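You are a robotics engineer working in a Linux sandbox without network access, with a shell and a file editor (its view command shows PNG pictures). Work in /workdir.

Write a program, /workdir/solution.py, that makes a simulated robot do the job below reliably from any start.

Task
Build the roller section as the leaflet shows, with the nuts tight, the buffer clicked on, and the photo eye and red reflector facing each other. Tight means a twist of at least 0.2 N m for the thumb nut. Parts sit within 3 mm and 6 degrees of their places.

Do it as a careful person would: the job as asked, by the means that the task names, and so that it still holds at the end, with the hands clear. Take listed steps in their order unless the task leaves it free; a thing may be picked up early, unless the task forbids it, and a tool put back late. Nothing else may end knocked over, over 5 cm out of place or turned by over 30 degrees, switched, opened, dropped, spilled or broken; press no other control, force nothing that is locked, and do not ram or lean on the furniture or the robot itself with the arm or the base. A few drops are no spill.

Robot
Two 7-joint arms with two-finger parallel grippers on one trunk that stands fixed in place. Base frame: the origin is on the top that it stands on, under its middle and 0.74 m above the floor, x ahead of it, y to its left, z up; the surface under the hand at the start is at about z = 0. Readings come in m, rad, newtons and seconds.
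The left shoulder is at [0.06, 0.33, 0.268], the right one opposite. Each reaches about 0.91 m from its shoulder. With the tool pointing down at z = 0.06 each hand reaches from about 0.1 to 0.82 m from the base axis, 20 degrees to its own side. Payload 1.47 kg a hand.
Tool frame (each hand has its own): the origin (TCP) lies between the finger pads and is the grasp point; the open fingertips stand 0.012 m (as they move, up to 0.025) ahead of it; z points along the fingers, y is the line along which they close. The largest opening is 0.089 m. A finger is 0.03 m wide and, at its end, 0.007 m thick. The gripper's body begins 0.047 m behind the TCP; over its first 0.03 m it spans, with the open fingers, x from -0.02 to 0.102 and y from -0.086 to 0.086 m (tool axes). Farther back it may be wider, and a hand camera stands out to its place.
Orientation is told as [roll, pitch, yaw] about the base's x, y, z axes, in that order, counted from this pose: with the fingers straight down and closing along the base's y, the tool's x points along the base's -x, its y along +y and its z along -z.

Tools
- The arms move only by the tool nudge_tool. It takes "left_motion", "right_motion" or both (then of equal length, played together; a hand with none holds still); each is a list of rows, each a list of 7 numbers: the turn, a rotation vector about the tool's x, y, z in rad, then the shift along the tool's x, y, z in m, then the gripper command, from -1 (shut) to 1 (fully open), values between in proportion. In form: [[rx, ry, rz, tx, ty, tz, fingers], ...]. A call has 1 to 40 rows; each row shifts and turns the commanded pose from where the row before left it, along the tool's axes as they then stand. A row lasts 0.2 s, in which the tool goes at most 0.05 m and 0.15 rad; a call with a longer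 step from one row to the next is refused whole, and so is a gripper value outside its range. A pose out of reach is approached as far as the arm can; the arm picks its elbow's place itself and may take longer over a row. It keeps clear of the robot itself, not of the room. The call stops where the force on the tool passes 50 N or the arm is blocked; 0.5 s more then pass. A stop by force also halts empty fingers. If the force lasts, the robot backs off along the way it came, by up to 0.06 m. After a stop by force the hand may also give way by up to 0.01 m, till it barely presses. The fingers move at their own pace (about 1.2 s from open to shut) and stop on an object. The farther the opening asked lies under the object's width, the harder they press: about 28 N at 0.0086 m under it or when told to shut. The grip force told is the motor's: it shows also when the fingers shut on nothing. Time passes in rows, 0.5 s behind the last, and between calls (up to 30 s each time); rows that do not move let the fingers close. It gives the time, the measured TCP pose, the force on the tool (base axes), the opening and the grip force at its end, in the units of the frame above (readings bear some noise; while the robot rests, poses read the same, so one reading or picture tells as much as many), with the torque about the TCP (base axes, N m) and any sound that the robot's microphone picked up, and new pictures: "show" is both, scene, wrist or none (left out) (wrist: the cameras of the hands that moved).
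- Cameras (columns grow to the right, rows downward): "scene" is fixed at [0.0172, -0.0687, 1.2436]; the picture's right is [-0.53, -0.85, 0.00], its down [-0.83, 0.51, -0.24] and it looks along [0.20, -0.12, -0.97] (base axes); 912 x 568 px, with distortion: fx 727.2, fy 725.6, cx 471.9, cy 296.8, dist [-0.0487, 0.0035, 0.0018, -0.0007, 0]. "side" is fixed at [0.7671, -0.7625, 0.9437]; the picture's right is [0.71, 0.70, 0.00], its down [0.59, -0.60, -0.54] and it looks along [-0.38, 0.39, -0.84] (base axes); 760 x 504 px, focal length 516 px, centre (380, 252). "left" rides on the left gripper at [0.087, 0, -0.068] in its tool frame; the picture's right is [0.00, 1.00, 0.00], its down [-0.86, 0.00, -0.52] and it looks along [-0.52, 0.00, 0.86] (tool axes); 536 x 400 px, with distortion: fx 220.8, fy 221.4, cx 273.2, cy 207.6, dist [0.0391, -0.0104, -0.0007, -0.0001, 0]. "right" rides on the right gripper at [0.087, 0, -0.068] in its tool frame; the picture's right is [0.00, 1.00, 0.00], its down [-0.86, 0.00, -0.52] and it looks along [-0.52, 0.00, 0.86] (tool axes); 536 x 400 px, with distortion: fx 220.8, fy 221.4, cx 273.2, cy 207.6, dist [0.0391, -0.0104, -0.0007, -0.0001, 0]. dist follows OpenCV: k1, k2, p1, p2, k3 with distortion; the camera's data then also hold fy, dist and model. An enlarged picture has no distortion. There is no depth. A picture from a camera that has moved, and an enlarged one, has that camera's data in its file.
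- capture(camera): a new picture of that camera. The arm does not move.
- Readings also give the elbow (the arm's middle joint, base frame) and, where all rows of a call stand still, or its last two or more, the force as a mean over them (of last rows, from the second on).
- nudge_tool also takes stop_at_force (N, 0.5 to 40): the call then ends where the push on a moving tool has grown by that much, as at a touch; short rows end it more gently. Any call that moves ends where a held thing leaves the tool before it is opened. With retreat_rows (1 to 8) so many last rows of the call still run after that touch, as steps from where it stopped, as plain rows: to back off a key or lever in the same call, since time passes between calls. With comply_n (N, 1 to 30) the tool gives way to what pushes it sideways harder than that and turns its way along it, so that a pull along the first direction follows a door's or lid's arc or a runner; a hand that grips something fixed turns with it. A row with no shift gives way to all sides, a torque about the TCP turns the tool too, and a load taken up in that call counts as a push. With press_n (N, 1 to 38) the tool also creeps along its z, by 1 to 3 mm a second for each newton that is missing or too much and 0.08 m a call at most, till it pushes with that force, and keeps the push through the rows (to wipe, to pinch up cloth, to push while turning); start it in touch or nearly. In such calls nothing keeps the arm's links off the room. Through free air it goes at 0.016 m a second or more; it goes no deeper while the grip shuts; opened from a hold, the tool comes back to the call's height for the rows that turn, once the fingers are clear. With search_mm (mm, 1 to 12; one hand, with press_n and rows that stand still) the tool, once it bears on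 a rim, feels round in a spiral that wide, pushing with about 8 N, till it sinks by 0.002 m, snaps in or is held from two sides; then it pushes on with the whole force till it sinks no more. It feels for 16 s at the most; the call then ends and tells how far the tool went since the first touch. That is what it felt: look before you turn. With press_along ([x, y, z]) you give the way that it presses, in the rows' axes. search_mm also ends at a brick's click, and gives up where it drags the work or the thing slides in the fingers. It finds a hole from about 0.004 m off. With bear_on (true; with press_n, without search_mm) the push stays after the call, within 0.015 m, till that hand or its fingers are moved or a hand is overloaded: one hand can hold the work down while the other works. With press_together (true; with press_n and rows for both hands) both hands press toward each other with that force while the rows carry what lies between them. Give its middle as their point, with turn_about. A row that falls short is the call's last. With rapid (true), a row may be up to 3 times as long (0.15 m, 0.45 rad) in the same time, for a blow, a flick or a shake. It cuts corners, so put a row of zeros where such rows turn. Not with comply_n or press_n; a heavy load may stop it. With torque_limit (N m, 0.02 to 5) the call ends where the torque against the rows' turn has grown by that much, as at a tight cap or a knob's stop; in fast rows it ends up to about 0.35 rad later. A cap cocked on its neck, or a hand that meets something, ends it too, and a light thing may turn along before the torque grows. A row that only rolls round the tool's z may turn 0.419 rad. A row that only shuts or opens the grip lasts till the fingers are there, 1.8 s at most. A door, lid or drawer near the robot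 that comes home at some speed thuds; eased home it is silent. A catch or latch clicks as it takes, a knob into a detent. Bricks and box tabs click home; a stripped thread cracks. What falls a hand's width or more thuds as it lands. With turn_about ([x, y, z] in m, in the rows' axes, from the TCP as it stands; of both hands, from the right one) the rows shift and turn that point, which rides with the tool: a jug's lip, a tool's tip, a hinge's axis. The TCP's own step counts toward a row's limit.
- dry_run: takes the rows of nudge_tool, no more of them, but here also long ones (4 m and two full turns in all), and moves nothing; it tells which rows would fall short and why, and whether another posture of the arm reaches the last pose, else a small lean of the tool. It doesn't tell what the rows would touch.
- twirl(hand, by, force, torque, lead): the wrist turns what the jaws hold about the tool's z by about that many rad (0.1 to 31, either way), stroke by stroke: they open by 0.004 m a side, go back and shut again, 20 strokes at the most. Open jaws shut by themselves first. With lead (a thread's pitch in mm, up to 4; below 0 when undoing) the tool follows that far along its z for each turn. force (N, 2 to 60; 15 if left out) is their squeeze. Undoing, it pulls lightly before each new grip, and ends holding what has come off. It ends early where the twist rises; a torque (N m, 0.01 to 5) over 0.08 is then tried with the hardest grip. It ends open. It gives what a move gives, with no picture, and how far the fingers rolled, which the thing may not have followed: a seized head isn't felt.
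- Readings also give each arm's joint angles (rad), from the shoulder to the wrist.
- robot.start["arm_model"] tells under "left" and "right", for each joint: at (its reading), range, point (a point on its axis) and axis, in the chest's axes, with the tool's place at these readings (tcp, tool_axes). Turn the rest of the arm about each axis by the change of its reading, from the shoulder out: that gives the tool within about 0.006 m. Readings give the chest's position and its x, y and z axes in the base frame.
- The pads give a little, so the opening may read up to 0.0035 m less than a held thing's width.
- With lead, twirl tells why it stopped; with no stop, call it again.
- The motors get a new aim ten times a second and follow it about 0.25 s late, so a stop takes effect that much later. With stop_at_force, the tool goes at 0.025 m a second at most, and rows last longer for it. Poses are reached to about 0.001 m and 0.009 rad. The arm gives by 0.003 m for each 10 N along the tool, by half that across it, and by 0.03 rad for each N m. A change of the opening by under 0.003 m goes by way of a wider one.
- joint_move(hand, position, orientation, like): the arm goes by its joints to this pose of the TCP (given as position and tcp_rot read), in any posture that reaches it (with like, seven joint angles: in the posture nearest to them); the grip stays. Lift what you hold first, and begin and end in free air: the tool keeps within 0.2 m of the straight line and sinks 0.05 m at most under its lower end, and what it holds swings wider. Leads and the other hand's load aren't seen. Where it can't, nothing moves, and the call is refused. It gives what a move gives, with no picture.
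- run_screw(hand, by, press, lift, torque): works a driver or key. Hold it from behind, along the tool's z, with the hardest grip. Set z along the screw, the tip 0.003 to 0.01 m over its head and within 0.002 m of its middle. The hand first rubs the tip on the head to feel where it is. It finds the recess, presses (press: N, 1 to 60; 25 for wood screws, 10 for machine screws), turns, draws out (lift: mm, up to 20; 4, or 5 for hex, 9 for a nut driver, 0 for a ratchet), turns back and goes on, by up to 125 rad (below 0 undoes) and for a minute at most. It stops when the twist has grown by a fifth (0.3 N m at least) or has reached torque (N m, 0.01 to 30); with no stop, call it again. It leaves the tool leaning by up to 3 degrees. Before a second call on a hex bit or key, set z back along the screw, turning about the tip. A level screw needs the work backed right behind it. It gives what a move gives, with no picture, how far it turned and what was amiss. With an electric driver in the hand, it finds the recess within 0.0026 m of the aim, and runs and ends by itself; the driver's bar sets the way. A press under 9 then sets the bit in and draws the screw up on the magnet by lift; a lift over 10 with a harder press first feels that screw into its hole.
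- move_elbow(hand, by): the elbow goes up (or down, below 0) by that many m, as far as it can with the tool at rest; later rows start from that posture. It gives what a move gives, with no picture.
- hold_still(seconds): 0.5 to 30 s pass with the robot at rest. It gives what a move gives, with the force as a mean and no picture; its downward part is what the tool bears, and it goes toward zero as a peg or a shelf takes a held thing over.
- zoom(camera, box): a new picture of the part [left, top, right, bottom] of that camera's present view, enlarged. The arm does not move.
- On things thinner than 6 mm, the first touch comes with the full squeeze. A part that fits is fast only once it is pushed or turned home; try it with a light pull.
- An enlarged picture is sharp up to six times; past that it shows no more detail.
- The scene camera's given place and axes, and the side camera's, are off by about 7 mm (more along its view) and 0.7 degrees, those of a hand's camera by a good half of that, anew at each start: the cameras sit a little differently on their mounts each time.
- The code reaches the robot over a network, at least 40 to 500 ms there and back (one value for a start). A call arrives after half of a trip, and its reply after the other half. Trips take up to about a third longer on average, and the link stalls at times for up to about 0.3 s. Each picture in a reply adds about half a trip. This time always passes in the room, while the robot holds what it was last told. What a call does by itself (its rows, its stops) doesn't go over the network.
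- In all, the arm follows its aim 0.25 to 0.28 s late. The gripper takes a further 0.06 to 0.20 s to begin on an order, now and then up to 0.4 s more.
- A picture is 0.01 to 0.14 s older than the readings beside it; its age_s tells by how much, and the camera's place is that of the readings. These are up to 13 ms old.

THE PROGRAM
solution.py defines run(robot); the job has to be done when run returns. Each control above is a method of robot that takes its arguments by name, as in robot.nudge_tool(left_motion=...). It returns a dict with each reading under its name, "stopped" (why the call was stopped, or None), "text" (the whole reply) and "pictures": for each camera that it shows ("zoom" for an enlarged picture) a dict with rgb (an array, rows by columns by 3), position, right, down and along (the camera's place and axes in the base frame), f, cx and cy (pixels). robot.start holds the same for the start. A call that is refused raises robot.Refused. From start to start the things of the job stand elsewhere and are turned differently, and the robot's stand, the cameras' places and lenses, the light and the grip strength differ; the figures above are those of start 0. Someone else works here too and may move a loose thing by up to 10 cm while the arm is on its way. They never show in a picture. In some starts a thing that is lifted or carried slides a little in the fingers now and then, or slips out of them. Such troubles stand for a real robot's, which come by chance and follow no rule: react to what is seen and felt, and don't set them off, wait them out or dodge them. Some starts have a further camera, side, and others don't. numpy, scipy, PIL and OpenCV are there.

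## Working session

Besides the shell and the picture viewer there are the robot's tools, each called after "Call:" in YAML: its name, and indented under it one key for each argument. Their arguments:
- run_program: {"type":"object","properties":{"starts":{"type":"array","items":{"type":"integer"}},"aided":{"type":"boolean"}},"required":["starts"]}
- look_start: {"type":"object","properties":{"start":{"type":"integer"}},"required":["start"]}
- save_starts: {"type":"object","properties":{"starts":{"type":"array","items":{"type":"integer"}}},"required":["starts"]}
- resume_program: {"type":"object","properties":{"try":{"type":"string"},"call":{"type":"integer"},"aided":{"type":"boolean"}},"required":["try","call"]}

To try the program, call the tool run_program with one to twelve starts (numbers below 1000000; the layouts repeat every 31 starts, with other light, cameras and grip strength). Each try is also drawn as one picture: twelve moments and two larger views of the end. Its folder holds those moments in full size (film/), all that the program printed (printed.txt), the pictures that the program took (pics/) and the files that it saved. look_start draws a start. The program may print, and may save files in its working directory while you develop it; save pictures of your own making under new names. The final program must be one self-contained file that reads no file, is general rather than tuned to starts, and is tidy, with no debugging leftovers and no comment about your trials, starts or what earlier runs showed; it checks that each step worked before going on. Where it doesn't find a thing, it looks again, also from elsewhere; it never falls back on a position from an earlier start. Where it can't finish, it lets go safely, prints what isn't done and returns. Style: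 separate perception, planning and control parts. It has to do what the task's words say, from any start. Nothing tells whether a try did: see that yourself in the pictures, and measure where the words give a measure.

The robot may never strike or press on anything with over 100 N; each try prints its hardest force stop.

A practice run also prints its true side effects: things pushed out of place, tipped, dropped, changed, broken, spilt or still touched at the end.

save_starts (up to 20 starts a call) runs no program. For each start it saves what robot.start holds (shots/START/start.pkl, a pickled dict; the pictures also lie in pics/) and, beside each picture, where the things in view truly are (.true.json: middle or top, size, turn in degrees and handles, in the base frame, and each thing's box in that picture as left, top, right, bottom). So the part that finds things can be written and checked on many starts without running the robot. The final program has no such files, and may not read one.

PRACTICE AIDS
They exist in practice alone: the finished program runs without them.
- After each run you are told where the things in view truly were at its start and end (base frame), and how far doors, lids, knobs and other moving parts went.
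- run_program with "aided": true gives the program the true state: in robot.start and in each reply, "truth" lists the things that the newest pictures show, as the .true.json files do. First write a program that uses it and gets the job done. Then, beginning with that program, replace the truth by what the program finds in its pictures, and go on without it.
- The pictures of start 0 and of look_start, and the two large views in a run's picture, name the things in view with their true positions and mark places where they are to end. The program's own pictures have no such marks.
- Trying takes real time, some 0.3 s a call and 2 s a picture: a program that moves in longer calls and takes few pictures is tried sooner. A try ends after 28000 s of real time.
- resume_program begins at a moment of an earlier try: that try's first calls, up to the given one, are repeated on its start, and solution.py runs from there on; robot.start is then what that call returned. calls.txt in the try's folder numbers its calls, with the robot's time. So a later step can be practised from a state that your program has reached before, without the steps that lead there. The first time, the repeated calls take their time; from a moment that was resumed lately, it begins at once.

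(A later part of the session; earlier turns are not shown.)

```bash
cd /workdir; cat src/40_plan.py
```

```text
# ======================================================================================================================
# Planning: reach, clearance, routes, and which hand takes which part where
# ======================================================================================================================

TRAVEL_HEIGHT, LONG_PART_HEIGHT, SURVEY_HEIGHT, LOWEST_HOVER = 0.17, 0.25, 0.36, 0.145
ROW_SHIFT, ROW_TURN = 0.045, 0.14
MOST_ROLL = 2.6
AMPLE = 0.03


def to_polar(hand, tool):
    """The tool's reach, bearing and height about the shoulder, the wrist's roll, and the tool's lean (two numbers)."""
    offset = tool[:2, 3] - SHOULDERS[hand][:2]
    bearing = np.arctan2(offset[1], offset[0])
    local = turn(z=-bearing) @ tool @ FINGERS_DOWN
    lean = unit(np.cross(UP, local[:3, 2])) * np.arccos(np.clip(local[2, 2], -1.0, 1.0))
    return np.array([np.linalg.norm(offset), bearing, tool[2, 3], wrapped(yaw_of(turn(*-lean) @ local) - np.pi), *lean[:2]])


def from_polar(hand, polar):
    reach, bearing, height, roll, *lean = polar
    return flat_pose(*SHOULDERS[hand][:2], bearing, height) @ shift(reach) @ turn(*lean) @ turn(z=roll + np.pi) @ FINGERS_DOWN


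def stretch(hand, tool):
    """How far the wrist is from the shoulder."""
    wrist = tool[:3, 3] - WRIST_BEHIND * tool[:3, 2] - SHOULDERS[hand]
    along = wrist @ tool[:3, 2]
    return float(np.hypot(along, np.linalg.norm(wrist - along * tool[:3, 2]) - WRIST_ASIDE))


def in_reach(hand, tool):
    return 0.15 < stretch(hand, tool) < 0.615


def strain(hand, tool):
    """A cost for poses near the limits of the arm, infinite beyond them."""
    _, bearing, _, roll, *_ = to_polar(hand, tool)
    if not in_reach(hand, tool) or abs(roll) > MOST_ROLL or abs(bearing) > 2.0:
        return np.inf
    length = stretch(hand, tool)
    return 0.1 * abs(roll) + 2 * max(0.0, abs(roll) - 2.1) + 15 * max(0.0, length - 0.55, 0.2 - length)


def hover_over(hand, tool, kind):
    """Where the hand waits and looks before it goes to this pose, or None if it can't get high enough."""
    hover = tool @ shift(z=-0.1)
    for height in np.arange(LONG_PART_HEIGHT if kind in LONG_PARTS else TRAVEL_HEIGHT, LOWEST_HOVER, -0.02):
        hover[2, 3] = height
        if in_reach(hand, hover):
            return hover
    return None


class Room:
    """The things in the way, as points."""

    def __init__(self, things, shapes=(STAND,)):
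        self.points = np.vstack([shape.skin for shape in shapes] + [moved(thing.pose, thing.kind.shape.skin) for thing in things])

    def clearances(self, pose, boxes):
        """How far each of the boxes (lower and upper corners in this pose's axes) is from things and from the table."""
        middles, halves = boxes.mean(axis=1), (boxes[:, 1] - boxes[:, 0]) / 2
        heights = moved(pose, middles)[:, 2] - halves @ np.abs(pose[2, :3])
        local = moved(inverse(pose), self.points[self.points[:, 2] > heights.min() - AMPLE])
        local = local[((local > boxes[:, 0].min(axis=0) - AMPLE) & (local < boxes[:, 1].max(axis=0) + AMPLE)).all(axis=1)]
        outside = np.maximum(np.abs(local[:, None] - middles) - halves, 0.0)
        return np.sqrt((outside * outside).sum(axis=2).min(axis=0, initial=AMPLE ** 2)), heights

    def round_hand(self, tool, opening):
        """The clearance of the fingers, and that of the rest of the hand."""
        distances, heights = self.clearances(tool, hand_boxes(round(opening / MM)))
        fingers = distances[:FINGER_BOXES].min() if heights[:FINGER_BOXES].min() > 0.9 * MM else 0.0
        return fingers, min(distances[FINGER_BOXES:].min(), heights[FINGER_BOXES:].min())

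    def round_part(self, kind, pose):
        return np.min(self.clearances(pose, np.array([[kind.shape.low, kind.shape.high]])))


SHOULDER_ROOM = Room([], [SHOULDER_SWEEP])


def route(room, hand, start, end, opening, load=None):
    """Tool poses between two polar ones along which the hand and its load keep clear, or None."""
    def clearance(tool):
        if not in_reach(hand, tool):
            return 0.0
        spaces = [*room.round_hand(tool, opening)]
        if load:
            spaces += [each.round_part(load.kind, tool @ inverse(load.hold)) for each in (room, SHOULDER_ROOM)]
        return min(spaces)

    ends = [from_polar(hand, polar) for polar in (start, end)]
    at_ends = min(clearance(tool) for tool in ends)
    wanted = np.clip(at_ends - 2 * MM, 3 * MM, 16 * MM)

    def clear(tool):
        space = clearance(tool)
        return space >= wanted or (space >= at_ends and gap(tool, ends[0])[0] < 0.1 and tool[2, 3] > start[2] + 0.02)

    for height, reach, rolls in itertools.product((0.0, 0.23, 0.3, SURVEY_HEIGHT), (None, 0.45, 0.33), range(3)):
        first, last = start.copy(), end.copy()
        for corner in (first, last):
            corner[0], corner[2] = reach or corner[0], max(corner[2], height)
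        middle = (first + last) / 2
        middle[3] = (middle[3], start[3], end[3])[rolls]
        poses = polar_path(hand, [start, first, middle, last, end])
        if all(map(clear, poses[:-1])):
            return poses
    return None


def polar_path(hand, corners):
    """Tool poses a row apart along straight lines in polar coordinates."""
    poses = []
    for a, b in zip(corners, corners[1:]):
        change = b - a
        rows = max(np.linalg.norm([change[0], change[1] * max(a[0], b[0]), change[2]]) / ROW_SHIFT,
                   np.linalg.norm([change[1] + change[3], *change[4:]]) / ROW_TURN)
        count = int(np.ceil(rows * 1.02 - 1e-6))
        poses += [from_polar(hand, a + change * (k + 1) / count) for k in range(count)]
    return poses or [from_polar(hand, corners[-1])]


def upright(kind, pose):
    return plainest(kind, pose)[2, 2] > 0.99


def extent(kind, pose, direction):
    """Where a part in this pose begins and ends along a direction."""
    along = moved(pose, kind.shape.corners) @ direction
    return along.min(), along.max()


def closing_directions(kind, pose):
    """The directions, not too steep, along which the fingers can close on a part, each with a cost."""
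    if abs(pose[2, 2]) > 0.8 and kind.spin >= 4:
        return [((pose @ spin)[:3, 1], 0.0) for spin in spins(kind.spin)]
    return [(way * pose[:3, axis], 0.0 if axis == 1 else 1.0) for axis in range(3) for way in (1, -1)
            if abs(pose[2, axis]) < 0.72 and kind.shape.high[axis] - kind.shape.low[axis] < WIDEST - 4 * MM]


def rests(kind, pose, closing):
    """The attitudes in which a part that is held along this direction can be laid down, each with the turn about that
    direction that it takes."""
    level = unit(closing * (1, 1, 0))
    squared = swinging(closing, level) @ pose_of(rotation=pose[:3, :3])
    axis = squared[:3, np.abs(closing @ pose[:3, :3]).argmin()]
    for tip in wrapped(np.arctan2(np.cross(axis, UP) @ level, axis @ UP), np.pi / 2) + np.array([0, -np.pi / 2, np.pi / 2]):
        rest = turn(*level * tip) @ squared
        if abs(tip) < 1.6 and np.ptp(extent(kind, rest, UP)) < 0.1:
            yield rest, tip


def quarter_turns(kind, pose):
    """How often a part that lies flat must be laid on another face before it stands upright."""
    return 0 if upright(kind, pose) else 1 if plainest(kind, pose)[2, 2] > -0.5 else 2


@dataclass(eq=False)
class Grasp:
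    """A way to hold a part: hold is the tool's pose in the part's axes, rest the attitude in which it can then be laid
    down, and sag how far it has slid toward the fingertips."""
    kind: Kind
    hold: np.ndarray
    width: float
    cost: float
    rest: np.ndarray
    sag: float = 0.0


def grasp_on(kind, pose, closing, rest, lean=0.0, offset=0.0, rise=0.0):
    """The grasp with the fingers closing along this direction and leaning about it, or None if the pads would miss.

    The fingers are drawn back where they would touch the ground, now or when the part is laid down."""
    down = unit(closing[2] * closing - UP)
    axes = pose_of(rotation=np.column_stack([np.cross(closing, down), closing, down])) @ turn(y=lean)
    across, forward = axes[:3, 0], axes[:3, 2]
    near, far = extent(kind, pose, closing)
    depth = kind.depth if lean == 0 and upright(kind, pose) else max(kind.depth, 7 * MM)
    tips = pose[:3, 3] + closing * ((near + far) / 2 - pose[:3, 3] @ closing) + depth * forward + offset * across
    for up in (-down, pose[:3, :3] @ rest[2, :3]):
        lowest = tips @ up - 0.015 * abs(across @ up)
        tips = tips + up * max(0.0, extent(kind, pose, up)[0] + 2 * MM - lowest)
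    tool = shift(*(tips - rise * down - tip_reach(far - near) * forward)) @ axes
    points = moved(inverse(tool) @ pose, np.vstack([kind.shape.edge_points, kind.shape.face_points]))
    touched = points[(np.abs(points[:, 0]) < 0.012) & (np.abs(points[:, 1]) > (far - near) / 2 - 0.3 * MM)]
    if tip_reach(far - near) - touched[:, 2].min(initial=np.inf) < 4.5 * MM:
        return None
    return Grasp(kind, inverse(pose) @ tool, far - near, 50 * abs(offset) + 400 * rise, rest)


LEANS = np.radians([0, -15, 15, -28, 30, -35, 45, 55, 62])
QUARTER_TURN_COST = 6.0


def plain_grasps(thing, rise=0.0):
    """The grasps from straight above on a part that lies flat."""
    for closing, cost in closing_directions(thing.kind, thing.pose):
        for offset in thing.kind.offsets if abs(closing @ thing.pose[:3, 0]) < 0.5 else (0.0,):
            grasp = grasp_on(thing.kind, thing.pose, closing, pose_of(rotation=thing.pose[:3, :3]), 0.0, offset, rise)
            if grasp:
                grasp.cost += cost
                yield grasp


def giving_grasps(thing):
    """For a part that one hand can't turn upright, the grasps that leave the other hand room to take it over:
    a long part is held off its middle, and a nut that lies on its head by its collar."""
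    if thing.kind in LONG_PARTS:
        return [grasp for grasp in plain_grasps(thing) if abs(grasp.hold[0, 3]) > LONG_OFFSETS[-2] - MM]
    if thing.kind is NUT and thing.pose[2, 2] < -0.99:
        return [Grasp(NUT, spin @ shift(z=-3.2 * MM - tip_reach(COLLAR)), COLLAR, 0.0, pose_of(rotation=thing.pose[:3, :3]))
                for spin in spins(NUT.spin)]
    return []


def all_grasps(thing, cramped):
    """The grasps by which a part can be laid elsewhere, the cheapest first; the quarter turns still needed after it count
    toward the cost. With cramped, those that take hold of it further from its middle."""
    kind, pose, grasps = thing.kind, thing.pose, []
    for closing, cost in closing_directions(kind, pose):
        offsets = kind.offsets if abs(closing @ pose[:3, 0]) < 0.5 else (0.0,)
        places = [(offset, 0.0) for offset in offsets]
        if cramped:
            further = max(offsets) * 1.4 + 6 * MM
            places = list(itertools.product((*offsets[:3], further, -further), (0.0, 3.5 * MM, 7 * MM, 12 * MM)))
        for rest, tip in rests(kind, pose, closing):
            turns = quarter_turns(kind, rest)
            if not thing.askew and abs(tip) > 0.1 and turns >= quarter_turns(kind, pose):
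                continue
            for lean, (offset, rise) in itertools.product(LEANS, places):
                grasp = LEANS.min() - 0.01 < lean + tip < LEANS.max() + 0.01 and grasp_on(kind, pose, closing, rest, lean, offset, rise)
                if grasp:
                    grasp.cost += cost + 3 * max(abs(lean), abs(lean + tip)) + QUARTER_TURN_COST * turns
                    grasps.append(grasp)
    return sorted(grasps, key=lambda grasp: grasp.cost)


@dataclass(eq=False)
class Access:
    """How a hand gets to a tool pose: from which hover and direction, and how wide its open fingers are there."""
    hand: str
    tool: np.ndarray
    hover: np.ndarray
    back: np.ndarray
    opening: float
    cost: float

    def before(self, tool, distance):
        return shift(*distance * self.back) @ tool

    def way_in(self):
        return [self.before(self.tool, distance) for distance in (NEAR, NEARER, 0.0)]

    def resembles(self, access):
        distance, angle = gap(self.tool, access.tool)
        return self.hand == access.hand and distance < 5 * MM and angle < 0.12


@dataclass(eq=False)
class Transfer:
    """One hand takes a thing and brings it to a target pose: its place, a spot on the table from which it can go on,
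    or a pose in the air where the other hand takes it over, by the grasp and the access in taking."""
    thing: Thing
    grasp: Grasp
    pick: Access
    put: Access
    target: np.ndarray
    final: bool = False
    taking: tuple = ()

    @property
    def cost(self):
        return self.grasp.cost + self.pick.cost + self.put.cost


PICK_GAPS, RELEASE_GAPS = np.array([12, 8, 5, 3.5, 2.4, 1.6]) * MM, np.array([8, 5, 2.5]) * MM
NEAR, NEARER = 0.06, 0.032
MEETINGS, MEETING_DISTANCE = ((0.4, 0.24), (0.34, 0.27), (0.45, 0.3)), 0.11


def access(room, hand, grasp, pose, gaps, least):
    """The way to a part in this pose with the best of the fingers' gaps, or None where there is no room for it."""
    tool = pose @ grasp.hold
    cost = strain(hand, tool)
    hover = hover_over(hand, tool, grasp.kind) if cost < np.inf else None
    if hover is None or room.round_hand(tool, min(WIDEST, grasp.width + 2 * gaps[-1]))[1] < 5 * MM:
        return None
    openings = np.minimum(WIDEST, grasp.width + 2 * gaps)
    (fingers, body), opening = max(((room.round_hand(tool, opening), float(opening)) for opening in openings),
                                   key=lambda entry: min(entry[0][0], entry[0][1] / 3))
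    if fingers < least or body < 5 * MM:
        return None
    for back in (UP, -tool[:3, 2]):
        way = (shift(*NEARER / 2 * back) @ tool, shift(*NEARER * back) @ tool, shift(*NEAR * back) @ tool, hover)
        spaces = np.min([room.round_hand(above, opening) for above in way], axis=0)
        if spaces[0] >= least and spaces[1] >= 5 * MM:
            crowding = 3 * max(0.0, 1 - fingers / gaps[1]) + 3 * max(0.0, 1 - min(body, spaces[1]) / (20 * MM))
            crowding += 2 * (SHOULDER_ROOM.round_hand(tool, opening)[1] < 2 * MM)
            return Access(hand, tool, hover, back, opening, cost + crowding)
    return None


def picking(room, hand, grasp, pose):
    """Rollers lie close together, but they are round and guide the fingers in."""
    return access(room, hand, grasp, pose, PICK_GAPS, (0.2 if grasp.kind in ROLLERS else 1.5) * MM)


def in_the_air(hand, tool, opening):
    """The way to a pose in free air, along the fingers."""
    return Access(hand, tool, tool @ shift(z=-MEETING_DISTANCE), -tool[:3, 2], opening, strain(hand, tool))


class Planner:
    """Lists the transfers that bring a step's part to its place, or nearer to it, the best first.

    Parts that have fallen or lie on the plate come first, before anything is built over them."""

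    def __init__(self, scene, step, busy_hand):
        self.scene, self.busy_hand = scene, busy_hand
        self.room = Room(scene.things)
        self.parts = scene.loose_of(step.kind)
        self.astray = [thing for thing in self.parts if not self._ready(thing) or extent(thing.kind, thing.pose, UP)[0] > 8 * MM]
        self.placing_room = Room([thing for thing in scene.things if thing not in self.astray[:1]])
        self.places = [scene.plate.pose @ step.place @ spin for spin in spins(step.kind.spin)]
        self._placings = {}

    @staticmethod
    def _ready(thing):
        return not thing.askew and upright(thing.kind, thing.pose)

    def _ranked(self, transfers):
        return sorted(transfers, key=lambda transfer: transfer.cost + 0.3 * (transfer.pick.hand != self.busy_hand))

    def transfers(self):
        for parts in (self.astray, [thing for thing in self.parts if thing not in self.astray]):
            yield from self._ranked(transfer for thing in parts for transfer in self._onward(thing, self.room))
            for cramped in (False, True):
                for thing in parts:
                    yield from self._detours(thing, cramped)

    def placing(self, hand, grasp, place):
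        key = hand, (place @ grasp.hold).round(4).tobytes()
        if key not in self._placings:
            self._placings[key] = access(self.placing_room, hand, grasp, place, RELEASE_GAPS, 0.2 * MM)
        return self._placings[key]

    def twirlings(self):
        """The grasp on a nut that sits at the start of its thread, and the ways to it; first those from which the hand
        has room to turn to either side."""
        raised = [shift(z=THREAD_LENGTH) @ place for place in self.places]
        grasp, ranked = next(plain_grasps(Thing(NUT, raised[0]))), []
        for hand in HANDS:
            ways = [self.placing(hand, grasp, place) for place in raised]
            costs = np.array([way.cost if way else 10.0 for way in ways])
            swept = np.mean([np.roll(costs, by) for by in range(-2, 3)], axis=0) + (hand != self.busy_hand)
            ranked += [(cost, way) for cost, way in zip(swept, ways) if way]
        return grasp, [way for _, way in sorted(ranked, key=lambda entry: entry[0])]

    def _onward(self, thing, room):
        """The transfers that take a part that lies flat to its place, or to the other hand if it has to be turned."""
        if thing.askew:
            return
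        for grasp, hand in itertools.product(plain_grasps(thing) if self._ready(thing) else giving_grasps(thing), HANDS):
            if self._ready(thing):
                puts = [(put, place, True) for place in self.places for put in [self.placing(hand, grasp, place)] if put]
            else:
                puts = list(self._meetings(thing, hand, grasp))
            pick = puts and picking(room, hand, grasp, thing.pose)
            if pick:
                yield Transfer(thing, grasp, pick, *min(puts, key=lambda entry: entry[0].cost))

    def _meetings(self, thing, hand, grasp):
        """Where the hand can hold a part out, leaning to its own side, so that the other one gets it nearer upright by
        leaning to the other side."""
        kind = thing.kind
        angle, rise = (np.pi / 2, 5 * MM) if kind is NUT else (np.pi / 4, 0.0)
        lean = turn(x=-OUTWARD[hand] * angle)
        for (x, z), spin in itertools.product(MEETINGS, spins(2)):
            put = in_the_air(hand, shift(x, 0.0, z) @ lean @ spin @ FINGERS_DOWN, grasp.width + 20 * MM)
            target = put.tool @ inverse(grasp.hold)
            rest = lean @ pose_of(rotation=target[:3, :3])
            if quarter_turns(kind, rest) >= quarter_turns(kind, thing.pose) or self.room.round_part(kind, target) < 0.02:
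                continue
            takings = [(taken, in_the_air(other(hand), target @ taken.hold, taken.width + 24 * MM))
                       for taken in plain_grasps(Thing(kind, rest), rise) if abs(taken.hold[0, 3] + grasp.hold[0, 3]) < MM]
            taking = min(takings, key=lambda entry: entry[1].cost)
            put.cost += taking[1].cost
            if put.cost < np.inf:
                yield put, target, False, taking

    def _detours(self, thing, cramped):
        """The transfers that lay a part elsewhere on the table. They are checked in batches, as that takes time."""
        grasps = all_grasps(thing, cramped)
        for first in range(0, len(grasps), 40):
            picks = [(grasp, pick) for grasp in grasps[first:first + 40] for hand in HANDS
                     for pick in [picking(self.room, hand, grasp, thing.pose)] if pick]
            for grasp, pick in sorted(picks, key=lambda entry: entry[0].cost + entry[1].cost)[:8]:
                for put, target in itertools.islice(self.set_downs(pick.hand, grasp, thing), 1):
                    yield Transfer(thing, grasp, pick, put, target)

    def _can_go_on(self, thing, room):
        if self._ready(thing) or giving_grasps(thing):
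            return any(onward.cost < 7 for onward in self._onward(thing, room))
        turns = quarter_turns(thing.kind, thing.pose)
        return any(picking(room, hand, grasp, thing.pose) for grasp in all_grasps(thing, False)
                   if grasp.cost < QUARTER_TURN_COST * turns for hand in HANDS)

    def set_downs(self, hand, grasp, absent=None, going_on=True):
        """The ways to free spots on the table, and the part's poses there; with going_on, only spots from which a hand
        can go on with it."""
        others = self.scene.without(absent)
        for target in itertools.islice(self._spots(others, hand, grasp), 24 if going_on else 200):
            there = Thing(grasp.kind, plainest(grasp.kind, target))
            room = Room(others + [there])
            put = access(room, hand, grasp, target, RELEASE_GAPS, 2 * MM)
            if put and (not going_on or self._can_go_on(there, room)):
                yield put, target

    def _spots(self, others, hand, grasp):
        """Poses of a held part on the table, those with the most room and the easiest reach first."""
        kind, table = grasp.kind, self.scene.table
        area = Map((0.1, max(table.low[1] + 0.05, -0.62)), (0.62, min(table.high[1] - 0.05, 0.62)), 4 * MM)
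        free = area.free_space(Room(others).points)
        hands = [each for each in HANDS if in_reach(each, shift(z=0.1) @ self.places[0] @ FINGERS_DOWN)]
        places = np.array(list(itertools.product(*(np.arange(low, high, 0.02) for low, high in zip(area.low, area.high)))))
        reaches = {each: np.linalg.norm(places - SHOULDERS[each][:2], axis=1) for each in HANDS}
        awkward = {each: 15 * np.maximum(np.abs(reach - 0.43) - 0.13, 0.0) for each, reach in reaches.items()}
        costs = awkward[hand] + np.min([awkward[each] for each in hands or HANDS], axis=0)
        wanted = 0.06 if upright(kind, grasp.rest) and abs((grasp.rest @ grasp.hold)[2, 2]) > 0.9 else 0.11
        found = []
        for yaw in np.arange(0, 2 * np.pi, np.pi / 8):
            rest = turn(z=yaw - yaw_of(grasp.rest @ grasp.hold)) @ laid(kind, grasp.rest)
            outline = moved(rest, kind.shape.skin[::max(1, len(kind.shape.skin) // 120)])[:, :2]
            spaces = sample(free, (places[:, None] + outline - area.low) / area.cell, cv2.BORDER_CONSTANT).min(axis=1)
            total = np.where(spaces > 0.012, costs + 2.4 * np.maximum(1 - spaces / wanted, 0.0), np.inf)
            for _ in range(4):
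                index = total.argmin()
                target = shift(*places[index]) @ rest
                found.append((total[index] + strain(hand, target @ grasp.hold), target))
                total[np.linalg.norm(places - places[index], axis=1) < 0.07] = np.inf
        return [target for cost, target in sorted(found, key=lambda entry: entry[0]) if cost < np.inf]
```

```bash
cd /workdir; cat src/50_arm.py src/dev_tail.py
```

```text
# ======================================================================================================================
# Control: one arm
# ======================================================================================================================

SHUT = -1.0
MOST_ROWS = 40


class Trouble(Exception):
    """Something did not go as planned; the step may be tried again."""


class Link:
    """The robot, its latest readings, and the sounds that it has heard."""

    def __init__(self, robot):
        self.robot, self.reading, self.sounds = robot, robot.start, ""

    def call(self, name, **arguments):
        """Calls a control that gives readings, and returns why it stopped, if it did."""
        try:
            self.reading = getattr(self.robot, name)(**arguments)
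        except self.robot.Refused as refusal:
            raise Trouble(f"the robot refused a call ({refusal})") from refusal
        self.sounds += str(self.reading.get("heard") or "")
        return self.reading["stopped"]


class Arm:
    """One arm. load is the grasp by which it holds a part, and inside the access by which it has gone in among things."""

    def __init__(self, link, hand):
        self.link, self.hand, self.camera = link, hand, Camera()
        self.load, self.inside = None, None
        self.lens = link.robot.start["pictures"][hand]
        self.aim, self.grip = self.pose, self._grip_for(self.opening)

    def _read(self, name):
        return self.link.reading[f"{self.hand}_{name}"]

    @property
    def pose(self):
        return pose_of(self._read("position"), Rotation.from_euler("xyz", self._read("tcp_rot")).as_matrix()) @ FINGERS_DOWN

    @property
    def opening(self):
        return self._read("opening")

    @property
    def polar(self):
        """The polar pose, with the roll counted the way the last joint has really turned."""
        polar = to_polar(self.hand, self.pose)
        joint = OUTWARD[self.hand] * self._read("joint angles")[6]
        polar[3] = joint + wrapped(polar[3] - joint)
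        return polar

    @property
    def holding(self):
        return self.load is not None and self.opening > min(self.load.width - 6 * MM, 12 * MM)

    @property
    def held(self):
        """The part in the fingers, as a list."""
        return [Thing(self.load.kind, self.pose @ inverse(self.load.hold))] if self.load else []

    @property
    def wound_up(self):
        """Whether the first and the third joint have drifted against each other, which uses up their range."""
        angles = self._read("joint angles")
        return abs(angles[0] - angles[2]) > 1.3

    @staticmethod
    def _grip_for(opening):
        return float(np.clip(2 * opening / WIDEST - 1, SHUT, 1.0))

    def _rows(self, poses, longest=ROW_SHIFT, widest=ROW_TURN):
        """Rows through the poses. They start from the measured pose, which takes out the error of the last move."""
        here = between(self.aim, self.pose, 0.5)
        here[:3, 3] = self.pose[:3, 3]
        rows = []
        for pose in poses:
            distance, angle = gap(here, pose)
            count, start = max(1, int(np.ceil(max(distance / longest, angle / widest) - 0.05))), here
            for k in range(count):
                there = between(start, pose, (k + 1) / count)
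                change = inverse(here) @ there
                rows.append([*map(float, rotation_vector(change)), *map(float, change[:3, 3]), self.grip])
                here = there
        return rows

    def _still(self, count):
        return [[0.0] * 6 + [self.grip]] * count

    def _play(self, rows, **options):
        for first in range(0, len(rows), MOST_ROWS):
            stopped = self.link.call("nudge_tool", **{f"{self.hand}_motion": rows[first:first + MOST_ROWS]}, **options)
            if stopped:
                self.aim = self.pose
                return stopped
        return None

    def reaches(self, poses):
        """Asks the robot whether the tool can go through these poses from where it is."""
        rows = self._rows(poses, np.inf, np.inf)
        try:
            return f"{self.hand} hand would fall short" not in self.link.robot.dry_run(**{f"{self.hand}_motion": rows})
        except self.link.robot.Refused:
            return False

    def move(self, *poses):
        """Goes through the poses in free air."""
        for way in (poses, poses[-1:]):
            stopped = self._play(self._rows(way) + self._still(2))
            distance, angle = gap(self.pose, poses[-1])
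            arrived = not stopped and distance < 0.008 and angle < 0.06
            self.aim = poses[-1] if arrived else self.pose
            if arrived:
                return
            if stopped or distance > 0.05:
                break
        if self.load and not self.holding:
            raise Trouble(f"the {self.load.kind.name} has slipped out of the fingers")
        raise Trouble(f"the {self.hand} arm did not get where it should ({stopped or 'it fell short'})")

    def settle(self, goal, tolerance=0.7 * MM):
        """Corrects the pose until this one is met."""
        for _ in range(4):
            distance, angle = gap(self.pose, goal)
            if np.linalg.norm((self.pose - goal)[:2, 3]) < tolerance and distance < 3 * MM and angle < 0.007:
                break
            self.move(goal)

    def approach(self, goal, force):
        """Goes slowly to this pose, or till it meets this force. Tells how far before the pose it ended."""
        direction = unit((goal - self.pose)[:3, 3])
        if not self._play(self._rows([goal], 0.01) + self._still(1), stop_at_force=force):
            self.aim = goal
        return (goal - self.pose)[:3, 3] @ direction

    def lower(self, height, force):
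        """Goes straight down to this height, or till it meets this force."""
        self.approach(pose_of((*self.pose[:2, 3], height), between(self.aim, self.pose, 0.5)[:3, :3]), force)

    def unwind(self):
        """Takes the posture that leaves the joints the most range. The hand has to be high over the table."""
        half = -OUTWARD[self.hand] * float(self.polar[1]) / 2
        with contextlib.suppress(Trouble):
            self.link.call("joint_move", hand=self.hand, position=list(self._read("position")),
                           orientation=list(self._read("tcp_rot")), like=[half, 0.1, half, 1.55, 0.0, 1.5, 0.0])
        self.aim = self.pose

    def press(self, force, rows=2, **options):
        """Pushes straight down with this force."""
        stopped = self._play(self._still(rows), press_n=force, press_along=(-self.pose[2, :3]).tolist(), **options)
        self.aim = self.pose
        return stopped

    def set_opening(self, opening, wait=True):
        """Without wait, the fingers go there during the next move."""
        self.grip = self._grip_for(opening)
        if wait:
            self._play(self._still(2))

    def feel_in(self, width):
        """Presses lightly and feels round for a hole. Tells whether the held part sank into one or is held by one."""
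        return "held from two sides" in (self.press(8, search_mm=width / MM) or "")

    def twirl(self, torque, lead):
        """Turns what is between the fingers on. Tells how far, and why it stopped, if it did."""
        stopped = self.link.call("twirl", hand=self.hand, by=31, force=15, torque=torque, lead=lead / MM)
        self.aim, self.grip = self.pose, self._grip_for(self.opening)
        return self.link.reading.get("fingers rolled", 0.0), stopped or ""

    def look(self, thing=None, share=0.56):
        """An enlarged view of this thing, or else of the table under the hand, that takes this share of the picture."""
        size = np.array(self.lens["rgb"].shape[1::-1])
        middle, half = np.array([size[0] / 2, 0.0]), share * size / 2
        if thing:
            local = moved(inverse(self.pose @ self.camera.mount) @ thing.pose, thing.kind.shape.corners)
            pixels = local[:, :2] / np.maximum(local[:, 2:], 0.01) * self.lens["f"] + (self.lens["cx"], self.lens["cy"])
            low, high = np.clip([pixels.min(axis=0) - 25, pixels.max(axis=0) + 25], 0, size)
            half = size / 2 * np.clip(((high - low) / size).max(), 0.3, 0.85)
            middle = np.array([(low[0] + high[0]) / 2, max((low[1] + high[1]) / 2, high[1] - half[1])])
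        middle = np.clip(middle, half, size - half)
        reply = self.link.robot.zoom(camera=self.hand, box=[round(float(edge)) for edge in (*(middle - half), *(middle + half))])
        return View(reply["pictures"]["zoom"], self.camera, self.pose, self.opening)


# ---- development recorder
import os, pickle, resource, time, traceback
DEV = dict(MODE)


class Recorder:
    def __init__(self, robot):
        self._robot, self.start, self.Refused = robot, robot.start, robot.Refused
        self.log = [("start", {}, self._slim(robot.start))]
        self.t = 0.0

    @staticmethod
    def _slim(reply):
        return {k: ({c: {a: b for a, b in p.items() if a != "rgb"} for c, p in v.items()} if k == "pictures" else v) for k, v in reply.items()}

    def __getattr__(self, name):
        def call(**kw):
            reply = getattr(self._robot, name)(**kw)
            self.log.append((name, kw, self._slim(reply)))
            self.t = reply.get("t", self.t)
            if len(self.log) % 25 == 0:
                self.save()
            return reply
        return call

    def save(self):
        pickle.dump(self.log, open("log.pkl", "wb"))


_run, _print = run, print


def run(robot):
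    global print, STEPS
    cv2.setNumThreads(1)
    rec = Recorder(robot)
    notes = open("notes.txt", "w", buffering=1)

    def print(*a):
        text = " ".join(map(str, a))
        notes.write(f"[{len(rec.log) - 1} t={rec.t:.0f} cpu={time.process_time():.0f}] {text}\n")
        if not text.startswith(" ") and not text.endswith(": done"):
            _print(f"[{len(rec.log) - 1}]", text[:200])
    rng = np.random.default_rng(int(abs(sum(robot.start["left_joint angles"]) + sum(robot.start["right_joint angles"])) * 1e4) + DEV.get("seed", 0))
    print(" env", {k: v for k, v in os.environ.items() if "THREAD" in k})
    if "groups" in DEV:
        DEV["steps"] = DEV["groups"][rng.integers(len(DEV["groups"]))]
        print("steps", DEV["steps"])
    if "steps" in DEV:
        STEPS = [STEPS[i] for i in DEV["steps"]]
    if DEV.get("quick"):
        Builder.tighten = lambda self, step: None
    pick, tried = Builder.pick, []

    def pick_and_drop(self, transfer):
        pick(self, transfer)
        arm, kind, step = self.arm, transfer.thing.kind, STEPS[len(self.done)]
        print(" picked", kind.name, arm.hand, "final" if transfer.final else "handover" if transfer.taking else "detour", "cost", round(transfer.cost, 1),
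              "lean", round(np.degrees(np.arccos(min(1, -transfer.pick.tool[2, 2])))), "at", np.round(transfer.thing.pose[:3, 3], 3), "width", round(arm.opening / MM, 1))
        if tried.count(step) >= DEV.get("repeat", {}).get(kind.name, 1) or not transfer.final or not (DEV.get("tumble") or DEV.get("drop")):
            return
        tried.append(step)
        luck = rng.random()
        if kind.name not in DEV.get("kinds", [kind.name]):
            return
        if luck < DEV.get("tumble", 0) and kind not in (*LONG_PARTS, *ROLLERS):
            put, target = self.choose_spot(step)
            for _ in range(60):
                angle = np.radians(rng.uniform(70, 120)) * rng.choice([-1, 1])
                lean = turn(y=angle)
                tool = put.hover @ lean
                tool[2, 3] = rng.uniform(0.09, 0.17)
                poses = strain(arm.hand, tool) < 3 and min(Room(self.scene.things).round_hand(tool, 0.06)) > 0.012 and self.way(arm.hand, arm.polar, tool, 0.06, arm.load)
                if poses and arm.reaches(thinned(poses)):
                    break
            else:
                return
            arm.move(*poses)
        elif luck < DEV.get("tumble", 0) + DEV.get("drop", 0):
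            poses = self.way(arm.hand, arm.polar, transfer.put.hover, arm.opening, arm.load)
            arm.move(*poses[:1 + int(len(poses) * rng.random() ** 0.6)])
        else:
            return
        print("TEST DROP", kind.name, np.round(arm.pose[:3, 3], 3), np.round(arm.held[0].pose[2, :3], 2))
        arm.set_opening(arm.opening + 0.025)
        arm._play(arm._still(3))
        arm.set_opening(0.0)
        raise Trouble("test drop")
    Builder.pick = pick_and_drop
    advance, flipped = Builder.advance, []

    def flip_first(self, step):
        if step.kind is NUT and not flipped and DEV.get("flipnut"):
            flipped.append(1)
            options, room = [], Room(self.scene.things)
            for thing, hand, spin in itertools.product(self.scene.loose_of(NUT), HANDS, spins(2)):
                lean = turn(x=-OUTWARD[hand] * np.pi / 2)
                for grasp in plain_grasps(thing, 5 * MM):
                    way = picking(room, hand, grasp, thing.pose)
                    put = in_the_air(hand, shift(0.4, 0, 0.24) @ lean @ spin @ FINGERS_DOWN, 0.046)
                    target = put.tool @ inverse(grasp.hold)
                    taking = min(((g, in_the_air(other(hand), target @ g.hold, 0.04)) for g in giving_grasps(Thing(NUT, lean @ pose_of(rotation=target[:3, :3])))), key=lambda e: e[1].cost)
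                    if way:
                        options.append(Transfer(thing, grasp, way, put, target, False, taking))
            self.transfer = transfer = min(options, key=lambda t: t.cost)
            self.use(transfer.pick.hand)
            self.close_in(transfer)
            self.pick(transfer)
            self.hand_over(transfer)
            self.set_down(*self.choose_spot(step))
            self.forget(self.scene.loose[-1])
            print("TEST FLIP done")
        advance(self, step)
    Builder.advance = flip_first
    init = Builder.__init__

    def keep(self, r):
        init(self, r); rec.builder = self
    Builder.__init__ = keep
    bearings = Builder.get_bearings

    def noted(self):
        bearings(self)
        pickle.dump(([(t.kind.name, t.pose, t.score) for t in self.scene.things], self.scene.table.low, self.scene.table.high,
                     {h: (a.camera.mount, a.camera.skew, a.camera.table_colour) for h, a in self.arms.items()}), open("scene.pkl", "wb"))
        print("stock lacking:", [k.name for k in (*PARTS, RACK) if self.scene.lacking(k) > 0], "weak:", [(t.kind.name, round(t.score, 2)) for t in self.scene.things if t.score < 0.5])
    Builder.get_bearings = noted
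    try:
        _run(rec)
    except Exception:
        _print(traceback.format_exc()[-900:])
    print("end; done", len(rec.builder.done), "t", round(rec.t), "cpu", round(time.process_time()), "MB", resource.getrusage(0).ru_maxrss // 1024)
    rec.save()
```

```bash
cd /workdir; sed -n 1,290p src/60_build.py
```

```text
# ======================================================================================================================
# Control: getting about and looking
# ======================================================================================================================

SURVEYS = (((0.5, 55), (0.5, 5), (0.5, -45), (0.27, -65), (0.27, 0), (0.27, 70)),
           ((0.56, 75), (0.56, 30), (0.56, -20), (0.4, -70), (0.36, -30), (0.36, 35), (0.3, 100)))
PARKED = 0.5, 85


class Impossible(Exception):
    """The job can't be finished."""


class Observer:
    """Moves the working arm about and keeps the scene up to date.

    missing lists the kind and the last position of each part that has left its known place."""

    def __init__(self, robot):
        self.link = Link(robot)
        self.arms = {hand: Arm(self.link, hand) for hand in HANDS}
        self.arm, self.scene, self.missing = None, None, []

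    def use(self, hand):
        """Makes this the working hand, with the other one out of its way."""
        if self.arm is not self.arms[hand]:
            self.arm = self.arms[other(hand)]
            self.swing(*PARKED)
            self.arm = self.arms[hand]
        if self.arm.wound_up and not self.arm.load:
            self.swing(PARKED[0], np.clip(OUTWARD[hand] * np.degrees(self.arm.polar[1]), -20, PARKED[1]))
            self.arm.unwind()

    def swing(self, reach, bearing):
        """Goes high over the table to this reach and this bearing (degrees outward) from the shoulder."""
        self.travel(from_polar(self.arm.hand, [reach, OUTWARD[self.arm.hand] * np.radians(bearing), SURVEY_HEIGHT, 0, 0, 0]))

    def way(self, hand, start, end, opening, grasp=None, absent=None):
        things = self.scene.without(absent) if self.scene else []
        return route(Room(things + self.arms[other(hand)].held), hand, start, to_polar(hand, end), opening, grasp)

    def travel(self, end, opening=None):
        arm = self.arm
        poses = self.way(arm.hand, arm.polar, end, max(arm.opening, opening or 0.0), arm.load)
        if poses is None:
            raise Trouble(f"there is no clear way for the {arm.hand} arm")
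        if opening:
            arm.set_opening(opening, wait=False)
        arm.move(*poses)

    def view_of(self, position, height=SURVEY_HEIGHT, roll=0.0):
        """A view from as nearly above this position as the working arm gets with room to spare."""
        arm, room = self.arm, Room(self.scene.things)
        polar = to_polar(arm.hand, shift(*position[:2], height) @ FINGERS_DOWN)
        polar[[0, 1, 3]] = np.clip(polar[0], 0.27, 0.58 if height > 0.3 else 0.62), np.clip(polar[1], -1.9, 1.9), roll
        for share in np.linspace(0.0, 1.0, 13):
            tool = from_polar(arm.hand, polar + share * ((0.42, 0.0, SURVEY_HEIGHT + 0.04, roll, 0.0, 0.0) - polar))
            if min(room.round_hand(tool, arm.opening)) > 0.018:
                break
        self.travel(tool)
        return arm.look()

    def views_of(self, position, height, rolls):
        """Views of a position from as many of these sides as can be had, with the hand that gets above it best."""
        awkward = {hand: abs(np.linalg.norm(position[:2] - SHOULDERS[hand][:2]) - 0.42) for hand in HANDS}
        self.use(self.arm.hand if awkward[self.arm.hand] < 0.2 else min(HANDS, key=awkward.get))
        views = []
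        for roll in sorted(rolls, reverse=bool(self.arm.polar[3] > 0)):
            with contextlib.suppress(Trouble):
                views.append(self.view_of(position, height, roll))
        return views or [self.arm.look()]

    def survey(self, stations):
        """Views of the whole table from both hands."""
        views = []
        for hand in HANDS if self.arm is not self.arms["right"] else HANDS[::-1]:
            self.use(hand)
            for reach, bearing in stations:
                self.swing(reach, bearing)
                views.append(self.arm.look())
        return views

    def plate_views(self, plate):
        """Views of the plate from opposite sides with each hand."""
        views = []
        for hand in (self.arm.hand, other(self.arm.hand)):
            self.use(hand)
            for roll in (1.5, 0.0, -1.5):
                views.append(self.view_of(plate.pose[:3, 3], 0.29 if roll else 0.2, roll))
        return views

    def get_bearings(self):
        """Finds the plate, calibrates the hands' cameras on it, and takes stock."""
        views = self.survey(SURVEYS[0])
        for arm in self.arms.values():
            balance(arm.camera, [view for view in views if view.camera is arm.camera])
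        plate = find_plate(views)
        if plate is None:
            views += self.survey(SURVEYS[1])
            plate = find_plate(views)
        if plate is None:
            raise Impossible("the bed plate was not found")
        calibrate([plate], views, loose=True)
        self.scene = Scene(plate, views)
        views += self.plate_views(plate)
        calibrate([plate], views, loose=True)
        self.scene.take_stock(views)
        calibrate([plate] + [thing for thing in self.scene.loose if thing.score > 0.6 and thing.kind in (*LONG_PARTS, STOP)], views)
        if any(self.scene.lacking(kind) for kind in PARTS):
            self.scene.add_parts(self.survey(SURVEYS[1]), PARTS)

    def forget(self, thing):
        if thing in self.scene.loose:
            self.scene.loose.remove(thing)
            self.missing.append((thing.kind, thing.pose[:3, 3]))

    def refresh(self, views):
        """Checks the loose things in these views. Tells whether none has gone."""
        gone = self.scene.refresh(views)
        for thing in gone:
            print(f"a {thing.kind.name} is no longer where it was")
            self.forget(thing)
        return not gone

    def watch_plate(self):
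        """Brings the plate's pose up to date from the hover, or from higher up if that fails."""
        arm, scene = self.arm, self.scene
        before, hover = scene.plate.pose, arm.aim
        if not scene.refresh_plate([arm.look(share=0.7)], arm.held):
            for roll in (0.0, 1.5, -1.5):
                if scene.refresh_plate([self.view_of(before[:3, 3], roll=roll)], arm.held, far=True):
                    break
            else:
                raise Trouble("the bed plate was not recognised")
            self.travel(hover)
        if gap(before, scene.plate.pose)[0] > 0.015 or gap(before, scene.plate.pose)[1] > 0.08:
            raise Trouble("the bed plate has moved")

    def pin_down(self, kind, views, area):
        """Looks in these views for a part that lies any way, and makes sure of it from close by. Tells whether it did."""
        scene = self.scene
        if any(view.frames(view.project(scene.plate.pose[:3, 3])) for view in views):
            scene.refresh_plate(views)
        self.refresh(views)
        for guess in find_anyhow(kind, views, scene.things, area):
            close = self.views_of(guess.pose[:3, 3], 0.27 if kind in LONG_PARTS else 0.17, (-1.4, 0.0, 1.4))
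            found = find_anyhow(kind, close, scene.things, area.around(guess.pose[:3, 3], kind.shape.radius + 0.05), [guess])
            print("  found", kind.name, [(round(t.score, 2), t.askew, np.round(t.pose[:3, 3] / MM).tolist(), np.round(t.pose[2, :3], 2).tolist()) for t in [guess] + found[:1]])
            if found and found[0].score > 0.45:
                scene.loose.append(found[0])
                return True
        return False

    def seek(self, kind, position):
        """Looks for a lacking part round the position where it was last, if there is one, and then everywhere else."""
        table = self.scene.table
        if position is not None:
            views = self.views_of(position, SURVEY_HEIGHT, (-1.6, 0.0, 1.6))
            if self.pin_down(kind, views, table.around(position, 0.22 + kind.shape.radius)):
                return
        for stations in (SURVEYS[0], None, SURVEYS[1]):
            if self.pin_down(kind, self.survey(stations) if stations else self.plate_views(self.scene.plate), table):
                return

    def find_missing(self):
        while self.missing:
            kind, position = self.missing[0]
            if self.scene.lacking(kind) > 0:
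                self.seek(kind, position)
            self.missing.pop(0)


# ======================================================================================================================
# Control: the job
# ======================================================================================================================

ATTEMPTS = 22
NUT_TORQUE = 0.35
AIMS = ((0, 0, 0), (0, 0, 0), (2, 0, 0), (-2, 0, 0), (0, 2, 0), (0, -2, 0), (0, 0, 0.012), (0, 0, -0.012))


class Builder(Observer):
    """Builds the parts in, one at a time.

    transfer is the latest one, setbacks the accesses that went wrong in this step, and turned how far this step's nut
    has been run down."""

    def __init__(self, robot):
        super().__init__(robot)
        self.transfer, self.setbacks, self.dead_ends, self.turned, self.done = None, [], 0, 0.0, []

    def enter(self, access, tool, distance):
        """Goes from the hover to this distance before a pose."""
        self.arm.inside = access
        self.arm.move(access.before(tool, distance))

    def withdraw(self):
        """Goes back to the hover, the way it came. A held part is first lifted straight up."""
        arm = self.arm
        access, here = arm.inside, pose_of(arm.pose[:3, 3], arm.aim[:3, :3])
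        rise = min(NEAR, max(0.0, access.hover[2, 3] - here[2, 3]))
        freed = shift(z=min(rise, 0.01 * bool(arm.load))) @ here
        arm.move(freed, access.before(freed, rise), pose_of(access.hover[:3, 3], here[:3, :3]))
        arm.inside = None

    def let_go(self):
        self.arm.set_opening(self.arm.inside.opening)
        self.arm.load = None
        self.withdraw()

    def check_load(self):
        """Makes sure that the part is still held, and notes if it has slid or turned between the pads."""
        arm, grasp = self.arm, self.arm.load
        if not arm.holding:
            raise Trouble(f"the {grasp.kind.name} has slipped out of the fingers")
        across, forward, pitch = slip_in_hand(grasp.kind, arm.held[0].pose, arm.look(arm.held[0]))
        part = inverse(grasp.hold)
        grasp.hold = inverse(pose_of(part[:3, 3] + (across, 0.0, forward), (turn(y=pitch) @ part)[:3, :3]))
        grasp.sag += max(forward, 0.0)

    def is_fresh(self, *accesses):
        return not any(access.resembles(setback) for access in accesses for setback in self.setbacks)

    def choose(self, step):
        """The best transfer that has not gone wrong before and that the robot confirms to be in reach."""
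        transfers = Planner(self.scene, step, self.arm.hand).transfers()
        for transfer in itertools.islice((each for each in transfers if self.is_fresh(each.pick, each.put)), 40):
            pick, put, grasp = transfer.pick, transfer.put, transfer.grasp
            carrying = self.way(pick.hand, to_polar(pick.hand, pick.hover), put.hover, grasp.width, grasp, transfer.thing)
            if carrying:
                self.use(pick.hand)
                going = self.way(pick.hand, self.arm.polar, pick.hover, pick.opening)
                if going and self.arm.reaches([*thinned(going), *pick.way_in(), pick.hover, *thinned(carrying), *put.way_in()]):
                    return transfer
        return None

    def close_in(self, transfer):
        """Brings the open hand near the part, looking on the way. Tells False if things have been moved."""
        arm, thing, pick, planned = self.arm, transfer.thing, transfer.pick, transfer.thing.pose
        for last in (False, True):
            self.travel(pick.hover, pick.opening)
            if not self.refresh([arm.look()]):
                return False
            if thing.kind is NUT and abs(planned[2, 2]) > 0.999:
                thing.pose = pose_of(thing.pose[:3, 3], planned[:3, :3])
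            distance, angle = gap(planned, thing.pose)
            if distance > 4 * MM or angle > 0.1:
                return False
            self.enter(pick, thing.pose @ transfer.grasp.hold, NEAR)
            if last or self.scene.confirm(thing, arm.look(thing)):
                return True
            self.withdraw()

    def grip(self, grasp, access, tool, tolerance=2.5 * MM):
        """Goes the last of the way to a tool pose and closes the fingers on the part there."""
        arm, name = self.arm, grasp.kind.name
        short = arm.approach(access.before(tool, NEARER), 6)
        if short < 5 * MM:
            arm.settle(access.before(tool, NEARER), np.clip((access.opening - grasp.width) / 6, 0.6 * MM, 1.2 * MM))
            short = arm.approach(tool, 6)
            if grasp.kind in ROLLERS and 3 * MM < short < 0.022:
                short = arm.approach(tool, 16)
        if short > 4 * MM:
            raise Trouble(f"the fingers met something above the {name}")
        arm.set_opening(0.0)
        if not -2.5 * MM - tolerance < arm.opening - grasp.width < tolerance:
            arm.set_opening(max(access.opening, arm.opening + 6 * MM))
            raise Trouble(f"the fingers did not close on the {name}")
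        error = inverse(tool) @ arm.pose
        grasp.hold = grasp.hold @ shift(error[0, 3], 0.0, error[2, 3]) @ turn(y=rotation_vector(error)[1])

    def pick(self, transfer):
        thing = transfer.thing
        try:
            self.grip(transfer.grasp, transfer.pick, thing.pose @ transfer.grasp.hold, (5 if thing.askew else 2.5) * MM)
        except Trouble:
            self.forget(thing)
            raise
        self.scene.loose.remove(thing)
        self.arm.load = transfer.grasp
        self.withdraw()

    def hand_over(self, transfer):
        """Holds the part out for the other hand, which takes it by two other faces."""
        giver, (grasp, take) = self.arm, transfer.taking
        self.travel(transfer.put.tool)
        self.check_load()
        tool = giver.held[0].pose @ grasp.hold
```

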